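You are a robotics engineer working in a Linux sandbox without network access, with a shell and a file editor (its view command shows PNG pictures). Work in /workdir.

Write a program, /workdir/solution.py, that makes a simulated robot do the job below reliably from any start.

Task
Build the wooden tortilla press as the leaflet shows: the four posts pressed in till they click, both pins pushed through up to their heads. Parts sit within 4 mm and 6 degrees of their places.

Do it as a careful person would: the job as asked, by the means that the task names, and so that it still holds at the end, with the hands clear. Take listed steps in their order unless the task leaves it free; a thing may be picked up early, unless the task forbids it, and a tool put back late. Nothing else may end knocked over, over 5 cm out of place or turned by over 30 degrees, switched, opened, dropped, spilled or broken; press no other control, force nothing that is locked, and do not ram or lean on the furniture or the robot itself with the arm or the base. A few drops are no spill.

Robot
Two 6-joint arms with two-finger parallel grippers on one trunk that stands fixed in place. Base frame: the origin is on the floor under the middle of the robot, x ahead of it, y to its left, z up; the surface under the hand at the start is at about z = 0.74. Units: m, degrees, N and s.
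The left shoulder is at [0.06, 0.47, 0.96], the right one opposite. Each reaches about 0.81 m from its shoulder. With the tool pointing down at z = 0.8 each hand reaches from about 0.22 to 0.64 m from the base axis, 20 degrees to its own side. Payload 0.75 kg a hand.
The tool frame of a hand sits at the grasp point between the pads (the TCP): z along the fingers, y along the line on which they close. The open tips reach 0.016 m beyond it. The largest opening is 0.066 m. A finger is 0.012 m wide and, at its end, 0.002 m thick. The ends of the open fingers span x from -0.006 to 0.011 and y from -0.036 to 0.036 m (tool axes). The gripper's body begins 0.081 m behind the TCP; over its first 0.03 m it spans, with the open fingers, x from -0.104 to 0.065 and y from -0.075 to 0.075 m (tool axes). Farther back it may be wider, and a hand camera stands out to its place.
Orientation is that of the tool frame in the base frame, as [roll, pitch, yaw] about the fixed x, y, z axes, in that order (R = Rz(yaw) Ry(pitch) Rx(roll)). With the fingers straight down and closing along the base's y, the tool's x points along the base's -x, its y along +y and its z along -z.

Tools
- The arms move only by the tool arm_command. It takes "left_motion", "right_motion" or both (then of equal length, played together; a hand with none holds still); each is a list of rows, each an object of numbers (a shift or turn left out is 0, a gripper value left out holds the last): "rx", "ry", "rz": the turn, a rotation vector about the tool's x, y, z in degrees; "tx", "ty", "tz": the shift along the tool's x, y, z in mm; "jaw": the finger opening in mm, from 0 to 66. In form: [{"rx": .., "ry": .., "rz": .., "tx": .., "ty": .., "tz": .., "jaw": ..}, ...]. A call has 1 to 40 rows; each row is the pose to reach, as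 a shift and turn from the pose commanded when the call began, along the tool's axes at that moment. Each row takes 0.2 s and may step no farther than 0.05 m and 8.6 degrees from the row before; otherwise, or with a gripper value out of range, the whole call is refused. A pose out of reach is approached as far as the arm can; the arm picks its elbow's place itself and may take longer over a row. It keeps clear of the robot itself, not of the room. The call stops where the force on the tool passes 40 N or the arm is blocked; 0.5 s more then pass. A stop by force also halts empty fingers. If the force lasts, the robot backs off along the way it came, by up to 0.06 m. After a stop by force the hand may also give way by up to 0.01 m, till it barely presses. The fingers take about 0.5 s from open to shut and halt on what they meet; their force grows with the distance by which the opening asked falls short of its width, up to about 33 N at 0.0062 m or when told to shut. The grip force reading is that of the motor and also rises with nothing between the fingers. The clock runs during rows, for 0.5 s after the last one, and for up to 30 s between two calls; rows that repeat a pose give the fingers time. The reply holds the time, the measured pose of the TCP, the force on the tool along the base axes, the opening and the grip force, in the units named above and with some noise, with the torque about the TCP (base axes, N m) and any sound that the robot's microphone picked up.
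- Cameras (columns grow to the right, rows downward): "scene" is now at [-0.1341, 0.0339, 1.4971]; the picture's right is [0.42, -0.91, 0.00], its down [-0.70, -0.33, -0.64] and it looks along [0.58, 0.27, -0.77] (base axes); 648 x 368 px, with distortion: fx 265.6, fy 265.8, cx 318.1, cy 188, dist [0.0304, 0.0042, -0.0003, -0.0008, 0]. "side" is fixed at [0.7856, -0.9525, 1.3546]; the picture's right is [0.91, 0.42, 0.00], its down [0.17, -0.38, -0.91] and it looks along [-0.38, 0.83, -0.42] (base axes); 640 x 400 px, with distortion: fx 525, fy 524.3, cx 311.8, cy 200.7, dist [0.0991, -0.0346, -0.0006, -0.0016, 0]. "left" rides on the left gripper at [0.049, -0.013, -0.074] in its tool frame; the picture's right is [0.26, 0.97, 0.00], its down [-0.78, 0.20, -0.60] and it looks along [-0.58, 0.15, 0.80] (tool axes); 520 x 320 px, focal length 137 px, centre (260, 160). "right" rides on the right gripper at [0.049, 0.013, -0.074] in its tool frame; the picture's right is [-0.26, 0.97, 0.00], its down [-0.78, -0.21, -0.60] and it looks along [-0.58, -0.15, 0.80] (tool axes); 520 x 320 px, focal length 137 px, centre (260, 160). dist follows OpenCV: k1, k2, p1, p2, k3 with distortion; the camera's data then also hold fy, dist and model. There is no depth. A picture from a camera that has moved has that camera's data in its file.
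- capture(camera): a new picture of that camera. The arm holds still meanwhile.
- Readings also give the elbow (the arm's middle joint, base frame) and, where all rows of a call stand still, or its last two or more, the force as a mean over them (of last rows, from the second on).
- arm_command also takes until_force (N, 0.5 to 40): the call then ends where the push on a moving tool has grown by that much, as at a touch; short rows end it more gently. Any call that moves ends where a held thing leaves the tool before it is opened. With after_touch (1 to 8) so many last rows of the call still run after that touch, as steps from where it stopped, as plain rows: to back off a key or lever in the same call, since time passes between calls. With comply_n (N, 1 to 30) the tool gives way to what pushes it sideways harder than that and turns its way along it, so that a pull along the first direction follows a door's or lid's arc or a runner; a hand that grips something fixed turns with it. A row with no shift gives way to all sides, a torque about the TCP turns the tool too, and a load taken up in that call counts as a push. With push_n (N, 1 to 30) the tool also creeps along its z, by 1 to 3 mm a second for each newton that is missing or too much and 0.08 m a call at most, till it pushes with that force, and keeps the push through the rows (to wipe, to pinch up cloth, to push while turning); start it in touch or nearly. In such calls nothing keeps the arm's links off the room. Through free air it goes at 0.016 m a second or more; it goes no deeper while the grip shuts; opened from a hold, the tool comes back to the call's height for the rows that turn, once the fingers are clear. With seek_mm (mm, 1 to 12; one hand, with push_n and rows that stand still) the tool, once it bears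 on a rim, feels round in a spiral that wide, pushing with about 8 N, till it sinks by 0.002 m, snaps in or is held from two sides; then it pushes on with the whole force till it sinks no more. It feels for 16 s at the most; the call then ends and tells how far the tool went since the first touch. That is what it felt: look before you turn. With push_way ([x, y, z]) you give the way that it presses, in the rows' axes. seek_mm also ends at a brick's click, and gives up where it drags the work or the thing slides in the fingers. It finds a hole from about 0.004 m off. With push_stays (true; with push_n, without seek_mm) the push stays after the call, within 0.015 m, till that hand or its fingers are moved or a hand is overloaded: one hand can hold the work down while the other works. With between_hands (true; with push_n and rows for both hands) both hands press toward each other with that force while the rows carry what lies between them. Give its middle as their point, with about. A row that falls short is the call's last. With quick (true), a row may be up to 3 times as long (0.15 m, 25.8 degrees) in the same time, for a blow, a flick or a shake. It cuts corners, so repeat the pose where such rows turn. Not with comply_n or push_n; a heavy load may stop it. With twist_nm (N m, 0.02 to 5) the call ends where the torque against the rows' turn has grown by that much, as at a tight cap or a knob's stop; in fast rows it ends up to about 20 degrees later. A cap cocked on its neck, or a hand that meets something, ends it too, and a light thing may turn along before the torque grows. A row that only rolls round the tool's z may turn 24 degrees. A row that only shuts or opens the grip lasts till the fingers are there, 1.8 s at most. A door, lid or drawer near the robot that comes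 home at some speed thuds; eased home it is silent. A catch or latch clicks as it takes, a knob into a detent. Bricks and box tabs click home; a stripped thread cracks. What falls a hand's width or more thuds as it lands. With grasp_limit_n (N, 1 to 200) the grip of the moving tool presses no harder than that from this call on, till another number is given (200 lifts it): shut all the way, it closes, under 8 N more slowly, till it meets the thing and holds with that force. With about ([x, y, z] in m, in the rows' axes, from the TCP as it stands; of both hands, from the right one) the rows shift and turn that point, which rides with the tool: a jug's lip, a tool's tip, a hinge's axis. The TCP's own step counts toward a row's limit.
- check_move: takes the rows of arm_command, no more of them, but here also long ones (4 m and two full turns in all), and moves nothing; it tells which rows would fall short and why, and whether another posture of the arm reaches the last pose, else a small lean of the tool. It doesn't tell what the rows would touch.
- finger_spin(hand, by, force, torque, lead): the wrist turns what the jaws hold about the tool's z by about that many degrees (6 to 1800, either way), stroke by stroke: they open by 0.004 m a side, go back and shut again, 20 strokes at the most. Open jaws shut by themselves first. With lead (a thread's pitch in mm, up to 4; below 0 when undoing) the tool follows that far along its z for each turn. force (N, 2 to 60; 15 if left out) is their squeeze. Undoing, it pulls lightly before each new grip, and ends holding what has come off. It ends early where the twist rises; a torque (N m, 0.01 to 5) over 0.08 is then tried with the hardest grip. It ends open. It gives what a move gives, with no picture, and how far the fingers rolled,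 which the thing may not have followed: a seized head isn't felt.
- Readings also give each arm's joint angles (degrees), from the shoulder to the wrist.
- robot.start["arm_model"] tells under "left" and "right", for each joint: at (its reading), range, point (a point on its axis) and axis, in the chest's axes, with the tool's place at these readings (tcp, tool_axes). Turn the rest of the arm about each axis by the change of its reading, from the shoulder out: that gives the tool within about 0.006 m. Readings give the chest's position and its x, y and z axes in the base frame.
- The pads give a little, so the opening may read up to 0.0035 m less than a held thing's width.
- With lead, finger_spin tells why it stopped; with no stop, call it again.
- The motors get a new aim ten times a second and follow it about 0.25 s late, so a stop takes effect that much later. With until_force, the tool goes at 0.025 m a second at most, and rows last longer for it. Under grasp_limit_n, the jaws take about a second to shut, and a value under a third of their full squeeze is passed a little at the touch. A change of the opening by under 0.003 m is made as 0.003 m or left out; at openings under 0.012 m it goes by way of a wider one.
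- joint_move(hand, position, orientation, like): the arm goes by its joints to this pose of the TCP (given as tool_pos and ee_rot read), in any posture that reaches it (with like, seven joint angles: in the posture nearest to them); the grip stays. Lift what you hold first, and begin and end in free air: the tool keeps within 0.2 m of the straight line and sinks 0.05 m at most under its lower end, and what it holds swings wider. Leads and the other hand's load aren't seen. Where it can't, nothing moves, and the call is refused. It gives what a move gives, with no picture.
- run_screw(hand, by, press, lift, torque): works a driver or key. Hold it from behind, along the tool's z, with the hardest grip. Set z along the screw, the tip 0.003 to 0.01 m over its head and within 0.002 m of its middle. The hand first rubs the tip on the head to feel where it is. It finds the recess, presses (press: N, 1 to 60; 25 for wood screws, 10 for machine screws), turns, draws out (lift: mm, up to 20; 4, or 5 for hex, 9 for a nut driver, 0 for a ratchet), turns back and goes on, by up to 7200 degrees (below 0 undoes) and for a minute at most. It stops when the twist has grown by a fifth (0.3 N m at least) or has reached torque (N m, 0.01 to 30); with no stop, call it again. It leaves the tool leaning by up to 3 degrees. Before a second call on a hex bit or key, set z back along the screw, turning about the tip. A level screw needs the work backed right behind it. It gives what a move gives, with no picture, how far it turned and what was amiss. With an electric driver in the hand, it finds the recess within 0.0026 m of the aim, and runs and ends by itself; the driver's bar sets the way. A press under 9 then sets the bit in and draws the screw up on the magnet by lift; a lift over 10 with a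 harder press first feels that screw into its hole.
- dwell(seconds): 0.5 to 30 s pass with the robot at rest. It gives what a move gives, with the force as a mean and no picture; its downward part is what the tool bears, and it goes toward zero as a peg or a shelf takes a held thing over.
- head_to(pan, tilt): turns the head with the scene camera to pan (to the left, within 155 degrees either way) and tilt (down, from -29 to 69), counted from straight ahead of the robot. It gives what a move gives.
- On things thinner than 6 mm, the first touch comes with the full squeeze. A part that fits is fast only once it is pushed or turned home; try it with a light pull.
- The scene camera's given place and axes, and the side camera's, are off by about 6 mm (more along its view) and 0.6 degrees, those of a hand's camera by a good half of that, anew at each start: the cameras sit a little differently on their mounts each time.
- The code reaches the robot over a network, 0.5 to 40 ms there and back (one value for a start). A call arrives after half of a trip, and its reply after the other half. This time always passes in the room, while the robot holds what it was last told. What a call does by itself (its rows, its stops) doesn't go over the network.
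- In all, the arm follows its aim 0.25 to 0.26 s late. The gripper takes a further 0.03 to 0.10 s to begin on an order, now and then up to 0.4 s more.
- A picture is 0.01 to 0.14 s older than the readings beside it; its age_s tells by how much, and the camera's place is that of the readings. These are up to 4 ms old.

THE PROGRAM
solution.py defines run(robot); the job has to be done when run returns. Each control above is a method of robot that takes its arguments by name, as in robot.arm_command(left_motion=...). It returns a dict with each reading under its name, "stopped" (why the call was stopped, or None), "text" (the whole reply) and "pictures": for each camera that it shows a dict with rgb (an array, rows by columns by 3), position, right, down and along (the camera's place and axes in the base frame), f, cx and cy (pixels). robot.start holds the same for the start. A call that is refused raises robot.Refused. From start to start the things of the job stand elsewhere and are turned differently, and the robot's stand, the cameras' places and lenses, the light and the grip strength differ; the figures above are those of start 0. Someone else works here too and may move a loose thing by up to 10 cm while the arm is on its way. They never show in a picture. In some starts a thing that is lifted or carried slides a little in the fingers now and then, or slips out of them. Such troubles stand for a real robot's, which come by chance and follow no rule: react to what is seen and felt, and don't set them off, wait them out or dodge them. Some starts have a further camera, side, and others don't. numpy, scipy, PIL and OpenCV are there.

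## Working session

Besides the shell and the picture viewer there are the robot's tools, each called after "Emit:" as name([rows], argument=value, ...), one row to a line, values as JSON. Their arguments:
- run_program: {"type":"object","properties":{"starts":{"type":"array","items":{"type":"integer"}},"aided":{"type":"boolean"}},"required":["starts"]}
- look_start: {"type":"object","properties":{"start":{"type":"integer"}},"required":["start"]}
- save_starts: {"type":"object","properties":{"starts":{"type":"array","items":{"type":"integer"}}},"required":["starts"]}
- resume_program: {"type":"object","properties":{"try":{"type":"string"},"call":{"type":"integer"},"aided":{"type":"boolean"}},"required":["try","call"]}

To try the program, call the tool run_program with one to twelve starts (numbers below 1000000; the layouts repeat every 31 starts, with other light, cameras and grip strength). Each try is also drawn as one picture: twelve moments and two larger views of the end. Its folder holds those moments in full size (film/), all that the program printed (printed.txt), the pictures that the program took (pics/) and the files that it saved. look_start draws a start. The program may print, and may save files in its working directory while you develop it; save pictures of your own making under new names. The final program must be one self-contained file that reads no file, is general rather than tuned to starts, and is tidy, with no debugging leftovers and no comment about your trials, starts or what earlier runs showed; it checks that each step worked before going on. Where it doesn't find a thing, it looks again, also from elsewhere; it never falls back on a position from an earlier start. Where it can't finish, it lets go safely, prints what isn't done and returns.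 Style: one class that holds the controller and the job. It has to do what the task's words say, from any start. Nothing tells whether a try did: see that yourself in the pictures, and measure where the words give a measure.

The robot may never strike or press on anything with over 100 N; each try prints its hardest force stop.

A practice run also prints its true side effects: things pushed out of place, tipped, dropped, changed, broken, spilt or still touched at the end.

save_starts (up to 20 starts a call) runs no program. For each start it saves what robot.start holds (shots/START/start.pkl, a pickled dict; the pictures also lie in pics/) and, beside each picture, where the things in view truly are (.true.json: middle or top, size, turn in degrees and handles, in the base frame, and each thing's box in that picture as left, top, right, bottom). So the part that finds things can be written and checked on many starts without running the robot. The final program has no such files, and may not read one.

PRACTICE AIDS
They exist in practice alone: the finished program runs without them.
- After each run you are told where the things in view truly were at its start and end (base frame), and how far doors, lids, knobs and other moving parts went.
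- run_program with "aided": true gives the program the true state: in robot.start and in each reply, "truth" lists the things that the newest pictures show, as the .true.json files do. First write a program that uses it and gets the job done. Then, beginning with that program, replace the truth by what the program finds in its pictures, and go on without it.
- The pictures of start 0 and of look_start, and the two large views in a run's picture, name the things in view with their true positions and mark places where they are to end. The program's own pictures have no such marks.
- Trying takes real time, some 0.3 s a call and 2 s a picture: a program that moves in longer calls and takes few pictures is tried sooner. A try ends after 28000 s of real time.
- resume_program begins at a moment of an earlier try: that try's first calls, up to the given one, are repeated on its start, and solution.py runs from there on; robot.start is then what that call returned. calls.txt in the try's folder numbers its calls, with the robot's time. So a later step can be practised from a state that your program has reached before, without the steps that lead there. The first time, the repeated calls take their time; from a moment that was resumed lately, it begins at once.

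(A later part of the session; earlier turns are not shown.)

```bash
cd /workdir; cat src/f_move.py src/g_plan.py
```

```text
    # ------------------------------------------------------------ moving

    def joints_for(self, arm, tool, bend=None):
        """The joint readings at which the tool is truly at the pose, with the wrist bent as now unless told."""
        joints = postures(arm.side, shift(-arm.errors[STAND]) @ tool)
        joints = joints[int(arm.joints[4] + arm.errors[4] < 0) if bend is None else bend]
        if np.isnan(joints).any():
            raise Setback("a pose is out of reach")
        joints = joints - self.error_basis(arm, joints) @ arm.errors
        if (joints < JOINT_RANGE[0]).any() or (joints > JOINT_RANGE[1]).any():
            raise Setback("a pose is beyond a joint's range")
        return joints

    def command(self, arm, aims, jaw=None):
        """One call with a row for each of the commanded joint angles."""
        steps = inverse(chain(arm.side, arm.aim)[-1]) @ chain(arm.side, np.array(aims))[-1]
        rows = [dict(zip(("tx", "ty", "tz", "rx", "ry", "rz"), map(float, [*twist[:3] / MM, *np.degrees(twist[3:])])))
                for twist in map(to_twist, steps)]
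        if jaw is not None:
            rows[0]["jaw"] = float(np.clip(jaw / MM, 0, 66))
        self.order(arm, aims[-1], self.robot.arm_command, **{arm.side + "_motion": rows})

    def order(self, arm, aim, control, **arguments):
        """Gives the robot an order that takes the arm's aim somewhere, and sees that it went well."""
        try:
            reply = self.note(control(**arguments))
        except self.robot.Refused as refusal:
            raise Setback(str(refusal)) from refusal
        arm.aim, part = aim, arm.held
        if reply["stopped"]:
            arm.aim, arm.way, arm.stopped = arm.joints + arm.lag, np.zeros(6), True
        if part and part.sure and arm.opening < arm.width - 5 * MM or part and arm.opening < 2.5 * MM:
            part.sure = False
            if arm.opening < 2.5 * MM:
                self.attach(part, None)
                arm.held = part.step = None
                part.pose[2, 3] -= max(self.middle(part)[2] - TABLE - 0.02, 0)
            raise Setback(f"the {part.kind} has slipped")
        if reply["stopped"]:
            raise Setback(reply["stopped"])

    def play(self, arm, aims, pace=1.0, jaw=None):
        """Moves the aim along a path of joint angles, starting and ending gently."""
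        aims = np.vstack([arm.aim, aims])
        aims = np.vstack([np.linspace(a, b, int(np.abs(b - a).max() / 2) + 2)[:-1] for a, b in zip(aims, aims[1:])]
                         + [aims[-1]])
        tools = chain(arm.side, aims)[-1]
        turns = Rotation.from_matrix((inverse(tools[:-1]) @ tools[1:])[:, :3, :3]).magnitude()
        effort = np.max([norm(np.diff(tools[:, :3, 3], axis=0), axis=1) / 0.04, np.degrees(turns) / 7.5,
                         np.abs(np.diff(aims, axis=0)).max(1) / 9], 0)
        effort = np.r_[0, np.cumsum(effort + 1e-9)] / pace
        count = int(np.ceil(effort[-1])) + (effort[-1] > 0.5)
        marks = np.cumsum(np.r_[0.5, np.ones(max(count - 2, 0)), 0.5][:count])
        rows = np.array([np.interp(marks / marks[-1] * effort[-1], effort, each) for each in aims.T]).T
        rows[:, 2] = np.maximum(rows[:, 2], ELBOW_SET + 4)
        rows = np.clip(rows, JOINT_RANGE[0] + 0.2, JOINT_RANGE[1] - 0.2)
        for first in range(0, count, 22):
            self.command(arm, rows[first:first + 22], jaw)

    def bearing(self, arm, joints, push):
        """By how much the aim has to lead the soft joints to bear the load in the hand and to push with it."""
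        frames = chain(arm.side, joints)
        if not arm.held:
            return joint_torques(frames, apply(frames[-1], TIP[None])[0], push) / STIFFNESS
        shape = arm.held.shape
        centre, lead = apply(frames[-1] @ arm.held.pose, np.array([shape.centre, shape.lead]))
        return (joint_torques(frames, centre, 9.81 * shape.mass * Z) + joint_torques(frames, lead, push)) / STIFFNESS

    def follow(self, arm, path, pace=1.0, jaw=None, push=None):
        """Moves along a path of joint readings, in free air or in touch and pushing with a force. The aim leads each
        joint by its sag and its friction; in free air both are learnt from how far the joint fell short."""
        aims, before, force = [], arm.joints, np.zeros(3) if push is None else push
        for joints in path:
            moves = np.abs(joints - before) > 0.04
            way = np.where(moves, np.sign(joints - before), arm.way)
            if np.abs(joints - before).max() < 8 and (way != arm.way).any() and not force.any():
                aims.append(before + arm.lag + arm.play * way + self.bearing(arm, before, force))
            pushing = self.bearing(arm, joints, force) - self.bearing(arm, joints, 0 * force)
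            arm.way = np.where(np.abs(pushing) > 0.4 * arm.play, np.sign(pushing), way)
            aims.append(joints + arm.lag + arm.play * arm.way + self.bearing(arm, joints, force))
            before = np.where(moves, joints, before)
        far = np.abs(path[-1] - arm.joints).max() > 15
        self.play(arm, aims, pace, jaw)
        if push is None:
            short = np.clip(telling(arm.side, arm.joints) @ (path[-1] - arm.joints), -1.5, 1.5)
            arm.lag = arm.lag + (0.6 if far else 0.35) * short
            arm.play = np.clip(arm.play + (0.04 if far else 0.12) * short * arm.way, 0.05, 1.0)

    def line(self, arm, tool):
        """The joint readings along the straight line from where the tool is to the pose."""
        start = self.pose(arm)
        twist = to_twist(inverse(start) @ tool)
        count = int(max(norm(twist[:3]) / 0.015, np.degrees(norm(twist[3:])) / 4)) + 1
        path = np.array([self.joints_for(arm, start @ from_twist(twist * (i + 1) / count)) for i in range(count)])
        if np.abs(np.diff(np.vstack([arm.joints, path]), axis=0)).max() > 40:
            raise Setback("a joint would have to swing round")
        return path

    def glide(self, arm, tool, pace=0.5, **options):
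        self.follow(arm, self.line(arm, tool), pace, **options)

    def settle(self, arm, tool, tolerance=1.0 * MM, point=TIP, tries=4, way=np.zeros(3)):
        """Brings the tool to the pose till the given point of it is within the tolerance, or thrice that along a way."""
        for _ in range(tries):
            miss = apply(self.pose(arm) - tool, point[None])[0]
            askew = norm(to_twist(inverse(tool) @ self.pose(arm))[3:])
            if norm(miss - way * (miss @ way) * 2 / 3) < tolerance and askew < tolerance / 0.07:
                return
            self.glide(arm, tool)

    def relax(self, arm):
        """Takes all push out of the arm where it stands."""
        arm.way = np.zeros(6)
        self.follow(arm, [arm.joints], 0.5, push=np.zeros(3))

    def set_jaw(self, arm, opening):
        self.command(arm, [arm.aim], opening)

    def swing(self, arm, joints):
        """Goes by the joints, which also makes the commanded pose known exactly."""
        tool, sense = chain(arm.side, joints)[-1], -1 if arm.side == "left" else 1
        arm.way, arm.stopped = np.zeros(6), False
        self.order(arm, joints, self.robot.joint_move, hand=arm.side, position=tool[:3, 3].tolist(),
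                   orientation=Rotation.from_matrix(tool[:3, :3]).as_euler("xyz", degrees=True).tolist(),
                   like=np.insert(joints * [sense, 1, 1, sense, 1, sense], 2, 0).tolist())

    def obstacles(self, arm, *without):
        """The boxes that this arm has to keep clear of."""
        other = self.other(arm)
        frames = self.arm_frames(other)
        blocks = self.furniture(arm.held, *without) + placed(frames[-1], gripper_blocks(other.opening))
        return blocks + placed(frames[3], LIMB_BLOCKS) + placed(frames[1] @ turn(Y, ELBOW_SET), LIMB_BLOCKS)

    def furniture(self, *without):
        """The boxes of all that stands about, and of the room beyond the table's left edge."""
        wall = (shift(0.5, self.table[1, 1] + 0.5, 1), np.array([1, 0.5, 1]))
        return [wall] + PLATFORM_BLOCKS + [block for thing in self.known() if not among(thing, without)
                                           for block in placed(self.pose(thing), thing.shape.blocks)]

    def path_room(self, arm, path, opening):
        """The clearance of the hand and its load at close steps along a path of joint readings."""
        steps = np.vstack([np.linspace(a, b, int(np.abs(b - a).max() / 1.5) + 2) for a, b in zip(path, path[1:])])
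        frames = chain(arm.side, steps + arm.basis @ arm.errors)
        own = gripper_skin(opening)
        if arm.held:
            own = np.vstack([own, apply(arm.held.pose, arm.held.shape.skin)])
        points = np.hstack([apply(frames[-1], own), apply(frames[3], skin(LIMB_BLOCKS, 0.08))]) + arm.errors[STAND]
        room = np.minimum(distances(points, self.obstacles(arm), 0.04), points[..., 2] - TABLE).min(1)
        return room, apply(frames[-1], own)

    def raised(self, arm, joints, height):
        """The same posture with the hand higher, and nearer the shoulder if it has to be."""
        tool = chain(arm.side, joints)[-1]
        inward = unit((SHOULDERS[arm.side] - tool[:3, 3]) * [1, 1, 0])
        for back in (0, 0.03, 0.08):
            result = postures(arm.side, shift(height * Z + back * inward) @ tool)[int(joints[4] < 0)]
            if np.abs(result - joints).max() < 50 and (result > JOINT_RANGE[0]).all() and (result < JOINT_RANGE[1]).all():
                return result
        return joints - [0, height / 0.008, 0, 0, 0, 0]

    def travel(self, arm, tool, bend, jaw=None):
        self.travel_to(arm, self.joints_for(arm, tool, bend), jaw)

    def travel_to(self, arm, goal, jaw=None):
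        """Goes to a posture on the lowest path that is clear."""
        opening = arm.opening if jaw is None else max(jaw, arm.opening)
        ends = self.path_room(arm, [arm.joints, goal], opening)[0][[0, -1]]
        best, best_room = None, -np.inf
        for height, tuck in ((0, 0), (0.03, 0), (0.06, 0), (0.1, 0), (0.15, 0), (0.06, 1), (0.12, 1), (0.22, 0)):
            path = [arm.joints, self.raised(arm, arm.joints, height), self.raised(arm, goal, height), goal]
            if tuck:
                path[2:2] = [np.r_[each[0], 0, 75, each[3:]] for each in path[1:3]]
            room, points = self.path_room(arm, path, opening)
            run = np.r_[0, np.cumsum(norm(np.diff(points, axis=0), axis=2).max(1))]
            needed = np.minimum(0.022, np.minimum(ends[0] + 0.15 * run, ends[1] + 0.15 * (run[-1] - run)) - 0.003)
            if (room - needed).min() > best_room:
                best, best_room = path, (room - needed).min()
            if best_room >= 0:
                break
        if best_room < -0.012:
            raise Setback("no clear path")
        self.follow(arm, best[1:], 0.6 if arm.held and arm.held.shape.mass > 0.2 else 1.0, jaw)

    def park(self, arm):
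        """Takes the hand aside, out of the other's way and out of the head's view."""
        if np.abs(arm.joints - PARKED).max() > 5:
            self.travel_to(arm, PARKED)

    # ------------------------------------------------------------ planning

    def reach(self, arm, tools):
        """For runs of tool poses, the last axis but two: the strain of the worst pose and the wrist's bend."""
        joints = postures(arm.side, shift(-arm.errors[STAND]) @ tools) - arm.basis @ arm.errors
        cost = strain(joints).max(-2)
        cost[~(np.ptp(joints, axis=-3).max(-1) < 70)] = np.inf
        return cost.min(-1), cost.argmin(-1)

    @staticmethod
    def room(tools, openings, blocks, table=True):
        """The least clearance of the gripper over runs of tool poses, each run with its own opening."""
        if not len(tools):
            return np.zeros(0)
        points = apply(tools, gripper_skin(openings)[:, None])
        gaps = distances(points, blocks, 0.02)
        if table:
            gaps = np.minimum(gaps, 4 * (points[..., 2] - TABLE))
        return (gaps - SKIN_MARGIN).min((1, 2))

    def rate(self, arm, tools, cost, widths, blocks, checked, margins, most=400):
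        """Adds to the cost of runs of tool poses what reach and clearance cost, and picks the jaws' margins."""
        strains, bends = self.reach(arm, tools)
        cost = cost + strains
        index = np.argsort(cost)[:min(np.isfinite(cost).sum(), 4 * most)]
        heights = apply(tools[index], gripper_skin(widths[index])[:, None, ::5])[..., 2].min((1, 2))
        index = index[heights > TABLE][:most]
        total, openings = np.full(len(cost), np.inf), widths.copy()
        for margin in margins:
            wide = np.minimum(widths[index] + 2 * margin, WIDEST)
            gap = self.room(tools[index, checked], wide, blocks)
            trial = cost[index] + np.where(gap > 1.2 * MM, 5 * np.clip(1 - gap / margins[0], 0, 1) ** 2, np.inf)
            better = trial < total[index]
            total[index[better]], openings[index[better]] = trial[better], wide[better]
            index = index[gap < margin - 1.5 * MM]
        return Record(cost=total, bend=bends, opening=openings)

    @staticmethod
    def reluctance(part):
        """What each grip costs for being like those that have been tried on the part."""
        grips = part.shape.grips
        return sum(1.5 * np.exp(-norm((grips - grip)[:, :3] * [1.5, 1.5, 1.5, 60], axis=(1, 2)) ** 2) for grip in part.tried)

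    def best_hold(self, part, runs, costs, blocks, checked, most=400):
        """The best arm and grip, given a run of tool poses for each grip and its other costs for each arm."""
        shape, holds = part.shape, []
        for side, arm in self.arms.items():
            ways = self.rate(arm, runs, costs[side], shape.widths, blocks, checked, (8 * MM, 5 * MM, 3 * MM), most)
            i = ways.cost.argmin()
            holds.append(Record(cost=ways.cost[i], arm=arm, grip=shape.grips[i], width=shape.widths[i],
                                bend=ways.bend[i], opening=ways.opening[i]))
        return min(holds, key=lambda hold: hold.cost)

    def plan_pick(self, part, onward, pose=None, most=400):
        """The best hold for taking the part from where it lies, given what each grip costs further on."""
        pose = self.pose(part) if pose is None else pose
        tools = pose @ part.shape.grips
        runs = np.stack([tools @ shift(0, 0, -0.05), tools @ shift(0, 0, -0.02), tools, shift(0, 0, 0.04) @ tools], 1)
        tilt = angle_between(tools[:, :3, 2], -Z)
        cost = np.where(tilt < 72, (tilt / 50) ** 2 + self.reluctance(part), np.inf)
        return self.best_hold(part, runs, {side: onward[side] + cost for side in self.arms},
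                              self.furniture(part) + placed(pose, part.shape.blocks), slice(0, 3), most)

    def host(self, step):
        return self.first(step.host)

    def place_ways(self, arm, step, part, grips, widths):
        """What each grip costs for bringing the part to its place."""
        host = self.pose(self.host(step))
        goal, back = host @ step.entered, host[:3, :3] @ -step.way
        tools = goal @ grips
        runs = np.stack([shift(back * step.hover) @ tools, shift(back * step.hover / 2) @ tools, tools,
                         tools @ shift(0, 0, -0.04)], 1)
        tilt = angle_between(tools[:, :3, 2], -Z)
        lead = apply(inverse(grips), part.shape.lead[None])[:, 0]
        cost = np.where(tilt < 65, (tilt / step.tilt) ** 2 + step.sight * hidden(lead) + 8 * norm(lead, axis=1), np.inf)
        blocks = self.furniture(part) + placed(goal, part.shape.blocks)
        ways = self.rate(arm, runs, cost, widths, blocks, slice(2, 4), (5 * MM,))
        index = np.flatnonzero(np.isfinite(ways.cost))
        ways.cost[index[self.room(runs[index, :3], widths[index], self.furniture(part)) < 2 * MM]] = np.inf
        return ways

    def present_ways(self, arm, step, part):
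        """What it costs to place the part as it is held, in each of its like poses."""
        likes = part.shape.symmetries
        return self.place_ways(arm, step, part, likes @ inverse(part.pose), np.full(len(likes), arm.width))

    def place_costs(self, arm, step, part):
        """For each of the shape's grips, the least cost of placing the part in any of its like poses."""
        shape = part.shape
        cost = self.place_ways(arm, step, part, shape.grips, shape.widths).cost.reshape(len(shape.symmetries), -1)
        return np.tile(cost.min(0), len(cost)) + shape.weakness

    def onward(self, step, part):
        """For each arm, what it costs to go on from each grip to the part's place, with two handovers at most."""
        shape, table = part.shape, handover_table(part.shape)
        cost = {side: self.place_costs(arm, step, part) for side, arm in self.arms.items()}
        for _ in range(2):
            handed = {side: np.tile((table + cost[self.other(arm).side]).min(1), len(shape.symmetries))
                      for side, arm in self.arms.items()}
            cost = {side: np.minimum(cost[side], handed[side] + shape.weakness + 0.5) for side in cost}
        return cost

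    def meeting(self, part, giver, given, taken):
        """The best pose in the air for handing the part over between two grips."""
        taker = self.other(giver)
        wrists = [apply(grip, -HAND * Z[None])[0] - part.shape.centre for grip in (given, taken)]
        across = unit(wrists[0] - wrists[1]) * (1 if giver.side == "left" else -1)
        up = wrists[0] + wrists[1] + 1e-3 * given[:3, 0]
        level = inverse(frame(across, unit(up - across * (up @ across)), part.shape.centre))
        x, y, z, yaw, pitch, roll = np.array(np.meshgrid(
            (0.36, 0.43), (-0.08, 0.0, 0.08), (0.85, 0.89, 0.95), (-45, -20, 0, 20, 45), (-75, -50, -25, 0, 25, 50),
            (-20, 0, 20))).reshape(6, -1)
        poses = shift(np.c_[x, y, z]) @ turn(Z, yaw) @ turn(Y, pitch) @ turn(X, roll) @ level
        runs = [(poses @ grip)[:, None] @ shift(np.outer([0, -0.06], Z)) for grip in (given, taken)]
        (cost, bends), (more, more_bends) = self.reach(giver, runs[0]), self.reach(taker, runs[1])
        cost = cost + more + 12 * (z - 0.85) + (yaw / 60) ** 2 + (roll / 40) ** 2
        index = np.argsort(cost)[:min(np.isfinite(cost).sum(), 150)]
        blocks = self.furniture(part)
        points = np.hstack([apply(run[index, k], gripper_skin(0.05)[::2]) for run in runs for k in (0, 1)]
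                           + [apply(poses[index], part.shape.skin)])
        index = index[np.minimum(distances(points, blocks), points[..., 2] - TABLE - 0.02).min(1, initial=1) > 0.02]
        if len(index):
            return Record(pose=poses[index[0]], cost=cost[index[0]], bends=(bends[index[0]], more_bends[index[0]]))
        return None

    def plan_handover(self, arm, part, onward):
        """The best grip for the other hand and where the hands meet for it."""
        shape, grip = part.shape, inverse(part.pose)
        handover_table(shape)
        cost = handovers(shape, grip, arm.width) + onward[self.other(arm).side]
        best = Record(cost=np.inf)
        for i in np.argsort(cost)[:12]:
            meeting = self.meeting(part, arm, grip, shape.grips[i]) if cost[i] < best.cost else None
            if meeting and cost[i] + meeting.cost / 2 < best.cost:
                best = Record(cost=cost[i] + meeting.cost / 2, grip=shape.grips[i], width=shape.widths[i],
                              meeting=meeting)
        return best
```

```bash
cd /workdir; cat src/h_hands.py src/hh_drag.py
```

```text
    # ------------------------------------------------------------ taking and handing over

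    def grip_pose(self, part, hold, back=0.0):
        return self.pose(part) @ hold.grip @ shift(0, 0, -back)

    def watch(self, arm, *things):
        """Looks with the hand's camera; the things have to show there, or else they are in doubt."""
        self.look(arm.side, *things)
        self.doubt_about([thing for thing in things if not thing.seen])

    def check(self, arm, *things):
        """Like watch, for things that may be hidden."""
        self.look(arm.side, *things)
        self.doubt_about([thing for thing in things if thing.absent])

    @staticmethod
    def doubt_about(things):
        for thing in things:
            thing.sure = thing.done
        if things:
            raise Setback(" and ".join(thing.kind for thing in things) + " not where expected")

    def close_on(self, arm, part, hold):
        """Shuts the fingers on the part, which then lies square and midway between them."""
        self.set_jaw(arm, 0)
        if not -5 * MM < arm.opening - hold.width < 2.5 * MM:
            part.sure = is_held(part)
            raise Setback(f"the grip on the {part.kind} is {arm.opening / MM:.0f} mm wide")
        miss = to_twist(inverse(hold.grip) @ self.relative(arm, part)[0]) * [1, 0, 1, 0, 1, 0]
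        arm.held, arm.width, arm.mishaps = part, hold.width, 0
        self.put(part, arm, inverse(hold.grip @ from_twist(miss)), np.zeros((6, 6)))
        self.loosen(part, self.freedom(part, 1.5, 2.5))

    def let_go(self, arm, parent):
        """Leaves the held part where it is and draws the hand back."""
        part, arm.held = arm.held, None
        self.attach(part, parent)
        self.loosen(part, spread(1, 2))
        self.relax(arm)
        self.set_jaw(arm, arm.width + 0.01)
        self.glide(arm, self.pose(arm) @ shift(0, 0, -0.04), 0.3)

    def take(self, part, hold):
        arm = hold.arm
        self.stand_by(self.other(arm))
        part.tried.append(hold.grip)
        self.travel(arm, self.grip_pose(part, hold, 0.05), hold.bend, hold.opening)
        self.watch(arm, part)
        self.settle(arm, self.grip_pose(part, hold, 0.025), 3 * MM)
        self.watch(arm, part)
        run = np.array([[self.grip_pose(part, hold, back) for back in (0, 0.02)]])
        gap = self.room(run, np.array([hold.opening]), self.furniture())[0]
        if gap < 0.3 * MM:
            raise Setback(f"no room to grip the {part.kind}")
        self.settle(arm, self.grip_pose(part, hold, 0.02), np.clip(gap / 3, 0.8 * MM, 1.5 * MM))
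        self.glide(arm, self.grip_pose(part, hold, 0.003), 0.25)
        self.settle(arm, self.grip_pose(part, hold), 1.5 * MM, tries=2)
        self.close_on(arm, part, hold)

    def pick(self, part, hold):
        self.take(part, hold)
        self.glide(hold.arm, shift(0, 0, 0.04) @ self.pose(hold.arm), 0.3)
        self.check(hold.arm, part)

    def hand_over(self, giver, part, hold):
        taker, meeting = self.other(giver), hold.meeting
        self.stand_by(taker)
        self.travel(giver, meeting.pose @ inverse(part.pose), meeting.bends[0])
        self.check(giver, part)
        self.travel(taker, self.grip_pose(part, hold, 0.06), meeting.bends[1], hold.width + 0.016)
        self.check(taker, part)
        self.settle(taker, self.grip_pose(part, hold, 0.03), 2 * MM)
        self.look(taker.side, part)
        self.glide(taker, self.grip_pose(part, hold, 0.003), 0.25)
        self.settle(taker, self.grip_pose(part, hold), 1.2 * MM, tries=3)
        self.close_on(taker, part, hold)
        giver.held = None
        self.set_jaw(giver, giver.width + 0.016)
        self.glide(giver, self.pose(giver) @ shift(0, 0, -0.06), 0.4)
        self.look(giver.side, part)
        self.look(taker.side, part)

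    def set_down(self, arm):
        """Lays the held part on a free spot of the table, flat if the grip lets it."""
        part, shape = arm.held, arm.held.shape
        turns = np.vstack([shape.lies[:2, None] @ shape.symmetries]).reshape(-1, 4, 4) @ inverse(part.pose)
        turns = np.vstack([turns[np.argsort(turns[:, 2, 2])[:1]], turn(X, 180)[None]])
        turns[:, :3, 3] -= apply(turns @ part.pose, shape.model.middle[None])[:, 0]
        own = np.vstack([apply(part.pose, shape.model.corners), gripper_skin(arm.width + 0.01)])
        turns[:, 2, 3] += TABLE + (1.5 if part.sure else 6) * MM - apply(turns, own)[..., 2].min(1)
        x, y, yaw, way = np.array(np.meshgrid(np.arange(0.3, 0.61, 0.04), np.arange(-0.3, 0.61, 0.04),
                                              np.arange(0, 360, 45), (0, 1))).reshape(4, -1)
        tools = shift(np.c_[x, y, 0 * x]) @ turn(Z, yaw) @ turns[way.astype(int)]
        gaps = distances(apply(tools @ part.pose, shape.skin[::3]), self.furniture(part), 0.05).min(1)
        cost = 2 * way + angle_between(tools[:, :3, 2], -Z) / 30 + 80 * (0.05 - gaps) + 4 * np.abs(y - 0.2)
        inside = within(self.table, np.c_[x, y], -0.02 - shape.model.radius)
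        runs = np.stack([shift(0, 0, 0.05) @ tools, tools, tools @ shift(0, 0, -0.04)], 1)
        ways = self.rate(arm, runs, np.where((gaps > 0.006) & inside, cost, np.inf), np.full(len(runs), arm.width),
                         self.furniture(part), slice(0, 3), (5 * MM,))
        i = ways.cost.argmin()
        if not np.isfinite(ways.cost[i]):
            raise Setback(f"no room to lay the {part.kind} down")
        self.stand_by(self.other(arm))
        self.travel(arm, runs[i, 0], ways.bend[i])
        self.glide(arm, tools[i], 0.2)
        part.sure = False
        self.let_go(arm, None)

    def pick_up(self, step):
        """Picks the handiest part for the step, or first drags it to where it is handled better."""
        parts = [thing for thing in self.things if thing.kind == step.kind and thing.parent is None]
        onward = self.onward(step, parts[0])
        hold, part = min(((self.plan_pick(part, onward), part) for part in parts), key=lambda each: each[0].cost)
        route = None
        for each in parts if step.kind != "plate" else ():
            route = self.plan_drag(each, onward, route.cost if route else min(hold.cost, 30) - each.drags) or route
        if route:
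            self.drag(route)
        elif np.isfinite(hold.cost):
            self.pick(part, hold)
        else:
            part.sure = False
            raise Setback(f"no way to handle the {part.kind}")

    def fetch(self, step):
        """Gets a part for the step into a hand that can place it. Gives that arm."""
        for _ in range(8):
            arm = next((arm for arm in self.arms.values() if arm.held), None)
            if not arm:
                self.survey()
                self.pick_up(step)
                continue
            part = arm.held
            if part.kind != step.kind:
                self.set_down(arm)
                continue
            direct = self.present_ways(arm, step, part).cost.min()
            hold = self.plan_handover(arm, part, self.onward(step, part)) if direct > 5 else Record(cost=np.inf)
            if hold.cost + 1.5 < direct:
                self.hand_over(arm, part, hold)
            elif np.isfinite(direct):
                self.stand_by(self.other(arm))
                return arm
            else:
                self.set_down(arm)
        raise Setback(f"the {step.name} is hard to get hold of")

    def stand_by(self, arm):
        """Takes an idle hand to its own side."""
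        if self.pose(arm)[1, 3] * np.sign(SHOULDERS[arm.side][1]) < 0.4:
            self.travel_to(arm, STANDING_BY)

    # ------------------------------------------------------------ dragging

    def hooks(self, part):
        """Tool poses that set a corner of the shut fingertips into the hole of a post that lies flat."""
        pose = self.pose(part)
        if part.shape.hole is None or abs(pose[2, 1]) < 0.9:
            return np.zeros((0, 4, 4)), np.zeros(0)
        yaw, roll, pitch = np.array(np.meshgrid(np.arange(0, 360, 20), (-20, 0, 20), (-50, -38, -26, 26, 38, 50))).reshape(3, -1)
        turns = turn(Z, yaw) @ turn(X, roll) @ turn(Y, pitch) @ turn(X, 180)
        mouth = apply(pose, part.shape.hole * Z[None])[0] + (POST_HALF - 1.5) * MM * Z
        corners = TIP - 5 * MM * np.outer(np.sign(turns[:, 2, 0]), X)
        return shift(mouth) @ turns @ shift(-corners), (roll / 25) ** 2 + ((np.abs(pitch) - 38) / 20) ** 2

    def clutches(self, part):
        """Tool poses that take the part between the open fingers, however askew."""
        shape, pose = part.shape, self.pose(part)
        index = np.flatnonzero((angle_between((pose @ shape.grips)[:, :3, 2], -Z) < 60) & (shape.widths < 0.04))
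        index = index[np.argsort(shape.weakness[index])][::len(index) // 300 + 1]
        yaw, roll = np.array(np.meshgrid((-30, -15, 0, 15, 30), (-24, -12, 0, 12, 24))).reshape(2, -1)
        skews = shift(TIP - 5 * MM * Z) @ turn(Z, yaw) @ turn(X, roll) @ shift(5 * MM * Z - TIP)
        cost = 1 + shape.weakness[index, None] + (yaw / 22) ** 2 + (roll / 15) ** 2
        return ((pose @ shape.grips[index])[:, None] @ skews).reshape(-1, 4, 4), cost.ravel()

    def drag_holds(self, part):
        """For each arm, the best hooks and clutches that it can take where the part lies."""
        holds = []
        for (tools, cost), opening, blocks in ((self.hooks(part), 0.0, self.furniture(part)),
                                               (self.clutches(part), WIDEST, self.furniture())):
            for arm in self.arms.values() if len(tools) else ():
                runs, widths = tools[:, None] @ shift(np.outer([0, -0.02, -0.04], Z)), np.full(len(tools), opening - 0.008)
                ways = self.rate(arm, runs, cost, widths, blocks, slice(0, 3), (4 * MM,))
                index = np.argsort(ways.cost)[:min(np.isfinite(ways.cost).sum(), 120)]
                if len(index):
                    holds.append(Record(arm=arm, tools=tools[index], cost=ways.cost[index], opening=opening))
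        return holds

    def best_drag_hold(self, part, holds, stride):
        best, blocks = Record(cost=np.inf), self.furniture(part)
        for hold in holds:
            runs = shift(np.outer(np.linspace(0, 1, 5), stride)) @ hold.tools[:, None]
            runs = np.hstack([runs, runs[:, -1:] @ shift(0, 0, -0.04)])
            ways = self.rate(hold.arm, runs, hold.cost, np.full(len(runs), hold.opening - 0.008), blocks, slice(1, 6),
                             (4 * MM,), 40)
            i = ways.cost.argmin()
            if ways.cost[i] < best.cost:
                best = Record(cost=ways.cost[i], arm=hold.arm, tool=hold.tools[i], opening=hold.opening, bend=ways.bend[i])
        return best

    def drag_routes(self, part):
        """Where one or two straight drags take the part: the cost, the first drag and both together."""
        cell, size = 5 * MM, 64
        points, top = apply(self.pose(part), part.shape.skin), self.middle(part)
        light = [thing for thing in self.known() if thing.parent is None and 0 < thing.shape.mass < 0.034]
        grid = np.stack(np.meshgrid(*[np.arange(-size, size + 1) * cell] * 2, [0], indexing="ij"), -1)[:, :, 0]
        hard, soft = (distances(points + grid[:, :, None], self.furniture(part, *without), 0.012).min(2)
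                      for without in (light, ()))
        far = np.min([norm((grid + top - shoulder)[..., :2], axis=2) for shoulder in SHOULDERS.values()], 0)
        toll = 8 + 30 * (1 - hard / 0.012) + 120 * (soft < min(0, soft[size, size]) - MM) + 600 * np.maximum(far - 0.68, 0)
        edge = ~within([np.minimum(np.maximum(self.table[0] + 0.05, (0.25, -1)), top[:2] - cell), self.table[1]], grid + top)
        toll[(hard < min(hard[size, size], 3 * MM) - MM) | (far > 0.735) | edge] = np.inf
        toll[[0, -1]] = toll[:, [0, -1]] = np.inf
        strides = turn(Z, np.arange(0, 360, 7.5))[:, None, :3, 0] * cell * np.arange(1, 41)[:, None]

        def onward(starts, rays):
            cells = np.clip(np.rint((starts[:, None, None] + rays) / cell).astype(int) + size, 0, 2 * size)
            return (np.cumsum(toll[cells[..., 0], cells[..., 1]], 2) * cell)[:, :, 3::4].reshape(len(starts), -1)

        firsts, cost = strides[:, 3::4].reshape(-1, 3), onward(np.zeros((1, 3)), strides)[0]
        firsts, cost = firsts[np.isfinite(cost)], cost[np.isfinite(cost)]
        if not len(cost):
            return []
        seconds = np.vstack([np.zeros(3), strides[::2, 3::4].reshape(-1, 3)])
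        cost = cost[:, None] + np.c_[np.zeros(len(cost)), onward(firsts, strides[::2]) + 1]
        i, j = np.unravel_index(np.argsort(cost, axis=None)[:np.isfinite(cost).sum()], cost.shape)
        ends = firsts[i] + seconds[j]
        kept = np.sort(np.unique(np.rint(ends / 0.025), axis=0, return_index=True)[1])
        return [Record(part=part, cost=cost[i[k], j[k]], first=firsts[i[k]], whole=ends[k]) for k in kept]

    def plan_drag(self, part, onward, limit):
        """The drag after which the part is handled best, if both together cost less than the limit."""
        least, best, tried = min(cost.min() for cost in onward.values()) + DRAG_COST + 1, None, {}
        holds = self.drag_holds(part) if least < limit else []
        for route in self.drag_routes(part)[:200] if holds else ():
            if route.cost + least > limit:
                break
            key = tuple(route.first)
            route.hold = tried[key] = tried.get(key) or self.best_drag_hold(part, holds, route.first)
            route.cost += route.hold.cost / 3
            if route.cost + least < limit:
                route.cost += DRAG_COST + self.plan_pick(part, onward, shift(route.whole) @ self.pose(part), 120).cost
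                best, limit = (route, route.cost) if route.cost < limit else (best, limit)
        return best

    def drag(self, route):
        """Slides the part over the table, by its hole or between the fingers."""
        part, hold = route.part, route.hold
        part.drags += 1
        arm, way, force = hold.arm, unit(route.first), 0 if hold.opening else 3.5
        hold.grip = inverse(self.pose(part)) @ hold.tool
        self.stand_by(self.other(arm))
        self.travel(arm, self.grip_pose(part, hold, 0.04), hold.bend, WIDEST)
        self.watch(arm, part)
        back = -1.5 * hold.tool[:3, 2] if hold.opening else Z
        self.glide(arm, shift(0.014 * back) @ self.grip_pose(part, hold), jaw=hold.opening)
        self.settle(arm, shift(0.008 * back) @ self.grip_pose(part, hold), 1.1 * MM, way=unit(back))
        self.glide(arm, self.grip_pose(part, hold), 0.2)
        start, part.sure = self.pose(arm), False
        try:
            self.glide(arm, start, 0.3, jaw=0, push=-force * Z)
            for friction in (0.3, 0.6):
                self.glide(arm, shift(route.first) @ start, 0.2, push=force * (friction * way - Z))
                if (self.pose(arm) - start)[:3, 3] @ way > norm(route.first) - 8 * MM:
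                    break
        finally:
            part.pose = shift((self.pose(arm) - start)[:3, 3] * [1, 1, 0]) @ part.pose
            self.loosen(part, self.freedom(part, 5, 15))
        self.relax(arm)
        self.set_jaw(arm, hold.opening)
        self.glide(arm, self.pose(arm) @ shift(0, 0, -0.04), 0.3)
```

```bash
cd /workdir; cat src/i_fit.py src/j_job.py
```

```text
    # ------------------------------------------------------------ fitting

    def target(self, job, back, aside=np.zeros(3)):
        """The tool's pose at which the held part is so far back from its place, and so far aside."""
        step = job.step
        return (self.pose(self.host(step)) @ shift(aside - step.way * back) @ step.place @ job.like
                @ inverse(job.part.pose))

    def offset(self, step, part):
        """Where the part's lead is from its place, in the host's axes."""
        lead = part.shape.lead[None]
        return (apply(self.relative(part, self.host(step))[0], lead) - apply(step.place, lead))[0]

    def likeness(self, step, part):
        """Which of its like poses in its place the part is nearest to, and by how many degrees it is off."""
        likes = part.shape.symmetries
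        misses = inverse(step.place @ likes) @ self.relative(part, self.host(step))[0]
        angles = np.degrees(Rotation.from_matrix(misses[:, :3, :3]).magnitude())
        return likes[angles.argmin()], angles.min()

    def remaining(self, job):
        return -self.offset(job.step, job.part) @ job.step.way

    def heading(self, job):
        return self.pose(self.host(job.step))[:3, :3] @ job.step.way

    def align(self, job, back, tolerance, aside=np.zeros(3)):
        lead = apply(job.part.pose, job.part.shape.lead[None])[0]
        self.settle(job.arm, self.target(job, back, aside), tolerance, lead, 5, self.heading(job))

    def advance(self, job, back, force=0.0, aside=np.zeros(3), straight=True):
        """Moves the held part on its way in touch, with a push on top."""
        path = self.line(job.arm, self.target(job, back, aside))
        self.follow(job.arm, path if straight else path[-1:], 0.2 if straight else 0.4, push=force * self.heading(job))
        if job.step.kind == "pin":
            self.loosen(self.base, self.freedom(self.base, 1.5, 0.7, (0.01, 0.01)))

    def glance(self, job):
        for arm in job.watchers:
            self.look(arm.side, self.host(job.step), job.part)

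    def seat(self, job):
        """Takes in that the part is in its hole, both at its lead and at the rim."""
        step, part, back = job.step, job.part, self.remaining(job)
        pose = shift(-back * step.way) @ step.place @ job.like
        axis = step.way @ pose[:3, :3]
        levers = np.vstack([np.cross(np.eye(3), axis) @ adjoint(shift(axis * depth - part.shape.lead))[:3]
                            for depth in (0, step.short + step.rim - back)])
        self.loosen(part, self.freedom(part, 0.5, 0.5))
        self.measure(part, self.host(step), pose, levers.T @ levers / (0.8 * MM) ** 2, np.zeros(6), np.zeros((6, 6)))

    def observe(self, job):
        for arm in job.watchers:
            self.check(arm, self.host(job.step), job.part)

    def new_job(self, arm, step, like):
        return Record(arm=arm, step=step, part=arm.held, like=like, watchers=[arm], clicks=self.clicks)

    def approach(self, arm, step):
        """Carries the part before its place. The plate hides the base, so it first stops beside it. A pin lies edge-on
        to its own hand's camera, so the other hand comes to watch."""
        part, other = arm.held, self.other(arm)
        ways = self.present_ways(arm, step, part)
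        job, bend = self.new_job(arm, step, part.shape.symmetries[ways.cost.argmin()]), ways.bend[ways.cost.argmin()]
        if step.kind == "plate":
            stops = np.array([self.target(job, step.hover, Y * side) for side in (-0.11, 0.11)])
            costs = self.reach(arm, stops[:, None])[0] + 10 * norm(stops[:, :3, 3] - self.middle(part), axis=1)
            if np.isfinite(costs.min()):
                self.travel(arm, stops[costs.argmin()], bend)
                self.observe(job)
        self.travel(arm, self.target(job, step.short + step.hover), bend)
        self.observe(job)
        if step.kind == "plate":
            self.align(job, 0.06, 2 * MM)
        if step.kind == "pin":
            picture = self.inspect(other, self.middle(part), 0.11, part, gap=0.035)
            if picture:
                job.watchers.append(other)
                self.study(picture, (self.base, part))
        return job

    def enter(self, job):
        """Feeds the part's lead past the rim. Where it lands on the rim it is drawn back, and tried where the hole
        is then likeliest to be."""
        step, rim = job.step, job.step.short + job.step.rim
        spots = np.array(np.meshgrid(*[np.linspace(-3, 3, 31)] * 2)).reshape(2, -1).T @ [X, np.cross(step.way, X)]
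        catch = np.exp(-(norm(spots[:, None] - spots, axis=2) / 0.7) ** 4)
        chance, drift, spots = (1 + norm(spots, axis=1) ** 2) ** -2.5, np.zeros(3), spots * step.probe
        for _ in range(12):
            aside = spots[(catch @ chance).argmax()] - 0.7 * drift
            self.align(job, rim + 8 * MM, 2.5 * MM, aside)
            self.observe(job)
            self.align(job, rim + 4 * MM, 1.1 * MM, aside)
            self.advance(job, rim - 6 * MM, 0, aside)
            if rim - 6 * MM < self.remaining(job) < rim - 1.7 * MM:
                self.advance(job, rim - 9 * MM, 1, aside)
            if self.remaining(job) < rim - 3.5 * MM:
                self.glance(job)
                if self.remaining(job) < rim - 3 * MM:
                    return
            landed = self.offset(step, job.part) * (1 - np.abs(step.way))
            drift = (drift + landed - aside) / 2
            for place, trust in ((landed, 0.7), (aside, 0.3)):
                chance *= 1 - trust * catch[norm(spots - place, axis=1).argmin()]
            self.advance(job, rim + 8 * MM, 0, aside)
        raise Setback(f"the {step.name} does not go in")

    def press(self, job, forces):
        """Pushes the part down, harder and harder, till a post clicks or another part is home."""
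        clicks = job.step.kind.endswith("post")
        for n, force in enumerate(forces):
            if self.clicks > job.clicks or (not clicks and self.remaining(job) < 1 * MM):
                return
            if force > 10 and self.remaining(job) > 5 * MM:
                self.look(job.arm.side, self.host(job.step), job.part)
                if self.remaining(job) > job.step.rim - 3 * MM:
                    raise Setback(f"the {job.step.name} stands on the rim")
            self.advance(job, 0, force, straight=n == 0)

    def lower(self, job):
        """Sets down a part that lies loose in its place, without any push."""
        for _ in range(3):
            self.align(job, 3 * MM, 0.9 * MM)
            self.observe(job)
            if norm(self.offset(job.step, job.part)[:2]) < 1 * MM:
                break
        self.advance(job, -1.5 * MM)

    def slide(self, job, back):
        """Pushes a pin on in short strokes, wiggling it where it catches; the base would slide away before it. Once
        the pin is in the far post there is nothing left to catch on."""
        wiggles = [np.zeros(3), np.zeros(3), Z, -Z, X, -X, 2 * Z, -2 * Z]
        while (left := self.remaining(job) - back) > 0.8 * MM and len(wiggles) > 6 * (left < 20 * MM):
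            self.seat(job)
            self.advance(job, back + (left - 12 * MM if left > 13 * MM else -2.5 * MM), 1.5 * (len(wiggles) < 8),
                         wiggles[0] * 1.5 * MM)
            self.glance(job)
            if self.remaining(job) - back > max(left - 3 * MM, left / 2):
                del wiggles[0]
        if self.remaining(job) > UNDER_LUG:
            for thing in self.things:
                thing.done &= thing.kind != job.step.joins

    def regrip(self, step, part):
        """Takes a part that is in its host but not home, by a grip that can go all the way."""
        shape, like = part.shape, self.likeness(step, part)[0]
        tools, ends = self.pose(part) @ shape.grips, self.pose(self.host(step)) @ step.place @ like @ shape.grips
        runs = np.stack([tools @ shift(0, 0, -0.05), tools, ends, ends @ shift(0, 0, -0.04)], 1)
        tilt, gap = angle_between(tools[:, :3, 2], -Z), np.zeros(len(tools))
        index = np.flatnonzero((tilt < 72) & (shape.widths > 0.01))
        gap[index] = self.room(ends[index, None], shape.widths[index], self.furniture(part))
        cost = shape.weakness + (tilt / step.tilt) ** 2 + self.reluctance(part) + 3 * (1 - gap / 0.005).clip(0) ** 2
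        hold = self.best_hold(part, runs, dict.fromkeys(self.arms, np.where(gap > 0.5 * MM, cost, np.inf)),
                              self.furniture(), slice(0, 4))
        if not np.isfinite(hold.cost):
            raise Setback(f"no hand gets at the {step.name}")
        self.take(part, hold)
        return self.new_job(hold.arm, step, like)

    def examine(self, step, part):
        """Looks at a part in its host, from elsewhere too if need be. Gives whether it was seen."""
        part.seen, point = False, apply(self.pose(part), (part.shape.lead + part.shape.centre)[None] / 2)[0]
        for _ in range(3):
            picture = self.close_up(self.middle(part) if step.kind == "pin" else point, 0.11, part)
            if picture:
                self.loosen(self.base, self.freedom(self.base, 0.5, 0.3, (0.01, 0.01)))
                self.study(picture, (self.host(step), part))
            if part.seen or not picture:
                break
            self.viewpoints.append(self.pose(picture["camera"].parent))
        self.viewpoints.clear()
        return part.seen

    def appraise(self, step, part):
        """A released part is done, or has to be gripped again, or counts as loose again."""
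        seen = self.examine(step, part)
        offset, askew = self.offset(step, part), self.likeness(step, part)[1]
        aside = norm(np.cross(offset, step.way))
        if not seen and self.host(step).absent:
            self.doubt_about([self.base])
        if not seen or aside > 0.015 or askew > 15:
            self.attach(part, None)
            part.step, part.sure = None, False
            raise Setback(f"the {step.name} has not stayed in its place")
        if step.kind == "pin":
            part.done = -offset @ step.way < 1.5 * MM
        elif not step.kind.endswith("post"):
            part.done = aside < step.tolerance and -offset @ step.way < 2.5 * MM and askew < 3.5
        part.sure = True

    def carry_out(self, step):
        """Brings the step's part into its host, or from there home."""
        part = next((thing for thing in self.things if thing.step is step), None)
        for arm in self.arms.values():
            if part and arm.held:
                self.set_down(arm)
        if part and not part.sure:
            self.appraise(step, part)
            return
        job = self.job = self.regrip(step, part) if part else self.approach(self.fetch(step), step)
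        if not part:
            self.enter(job)
            if step.slot:
                self.seat(job)
        if step.kind == "pin":
            self.slide(job, 0 if part else step.short)
        elif step.slot:
            self.press(job, (3, 6, 12) if step.kind == "block" else (3, 9, 14, 19, 24, 29, 33))
        else:
            self.lower(job)
        self.release(job)
        if not job.part.done:
            self.appraise(step, job.part)

    def release(self, job):
        """Leaves the part in its host. A post that has clicked is in its very place; a pin droops in its hole."""
        step, part, back = job.step, job.part, self.remaining(job)
        self.job, part.step, part.sure = None, step, False
        self.let_go(job.arm, self.host(step))
        if step.kind.endswith("post") and self.clicks > job.clicks:
            self.put(part, self.base, step.place, spread(0.2, 0.2))
            part.done = part.sure = True
            self.look(job.arm.side, self.base, part)
        elif step.kind == "pin":
            droop = 0.11 / max(step.short + step.rim - back, 0.02)
            pivot = shift(0, back + POST_HALF * MM, 0)
            self.put(part, self.base, step.place @ shift(0, POST_HALF * MM, 0) @ turn(X, droop) @ inverse(pivot),
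                     adjoint(pivot) @ spread((0.4, 1.5, 0.4), (droop / 3, 0.1, droop / 3)) @ adjoint(pivot).T)

    # ------------------------------------------------------------ the job

    def wake(self):
        for side, arm in self.arms.items():
            self.calibrate_mount(dict(self.robot.start["pictures"][side], camera=self.cameras[side]), arm)
            self.swing(arm, PARKED)
        self.note(self.robot.head_to(pan=14, tilt=50))
        self.take_stock()

    def withdraw(self, arm):
        """Takes a hand out of whatever it is in: an empty one backwards, a full one upwards."""
        self.relax(arm)
        if not arm.held:
            self.set_jaw(arm, arm.opening + 0.012)
        if self.path_room(arm, [arm.joints, arm.joints], arm.opening)[0][0] < 0.03:
            try:
                self.glide(arm, shift(0, 0, 0.05) @ self.pose(arm) if arm.held else self.pose(arm) @ shift(0, 0, -0.05), 0.3)
            except Setback:
                self.follow(arm, [self.raised(arm, arm.joints, 0.05)], 0.3)
        if arm.stopped:
            self.swing(arm, arm.joints + arm.lag)

    def recover(self):
        """After a setback: frees both hands and lays down a part that sits badly in the fingers."""
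        job, self.job = self.job, None
        for arm in self.arms.values():
            if arm.held and arm.stopped:
                self.set_jaw(arm, 0)
        if job and job.arm.held:
            if job.part.step or self.clicks > job.clicks or self.remaining(job) < job.step.short + job.step.rim - 5 * MM:
                self.release(job)
            else:
                self.advance(job, job.step.short + job.step.hover)
        for arm in sorted(self.arms.values(), key=lambda arm: bool(arm.held)):
            self.withdraw(arm)
        for arm in self.arms.values():
            if arm.held:
                arm.mishaps += 1
                if arm.mishaps > 1 or not arm.held.sure:
                    self.set_down(arm)
        if any(not thing.sure or thing.missed > 2 for thing in self.things if thing.kind in FIXTURES):
            self.take_stock()
        if not self.base.sure:
            self.locate(self.base)

    def review(self, last):
        """The pins hold it all together: one that has come back out since it was pushed home is not done."""
        for pin in self.things:
            if pin.kind == "pin" and pin.step is not last and self.examine(pin.step, pin):
                pin.done = -self.offset(pin.step, pin) @ pin.step.way < 2.5 * MM

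    def left_to_do(self):
        return [step for step in STEPS if not any(thing.step is step and thing.done for thing in self.things)]

    def attempt(self, step, troubled):
        """One go at a step; after the last one comes a review. Gives the setback, if there is one."""
        try:
            if any(arm.aim is None for arm in self.arms.values()):
                self.wake()
            if troubled:
                self.recover()
            for arm in self.arms.values():
                if not arm.calibrated:
                    self.calibrate(arm)
            self.carry_out(step)
            if not self.left_to_do():
                self.review(step)
        except TROUBLES as setback:
            return setback
        return None

    def finish(self):
        """Leaves nothing in the hands and takes them clear."""
        for arm in self.arms.values():
            for _ in range(3):
                try:
                    self.withdraw(arm)
                    if arm.held:
                        self.set_down(arm)
                    self.park(arm)
                    break
                except TROUBLES:
                    continue

    def build(self):
        goes, setback = dict.fromkeys((step.name for step in STEPS), 0), None
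        while (steps := self.left_to_do()) and goes[steps[0].name] < PATIENCE:
            goes[steps[0].name] += 1
            setback = self.attempt(steps[0], setback)
        self.finish()
        if steps:
            print("Not done:", ", ".join(step.name for step in steps) + ".", f"Last setback: {setback}." * bool(setback))
        else:
            print("The tortilla press is built.")


def run(robot):
    PressBuilder(robot).build()
```

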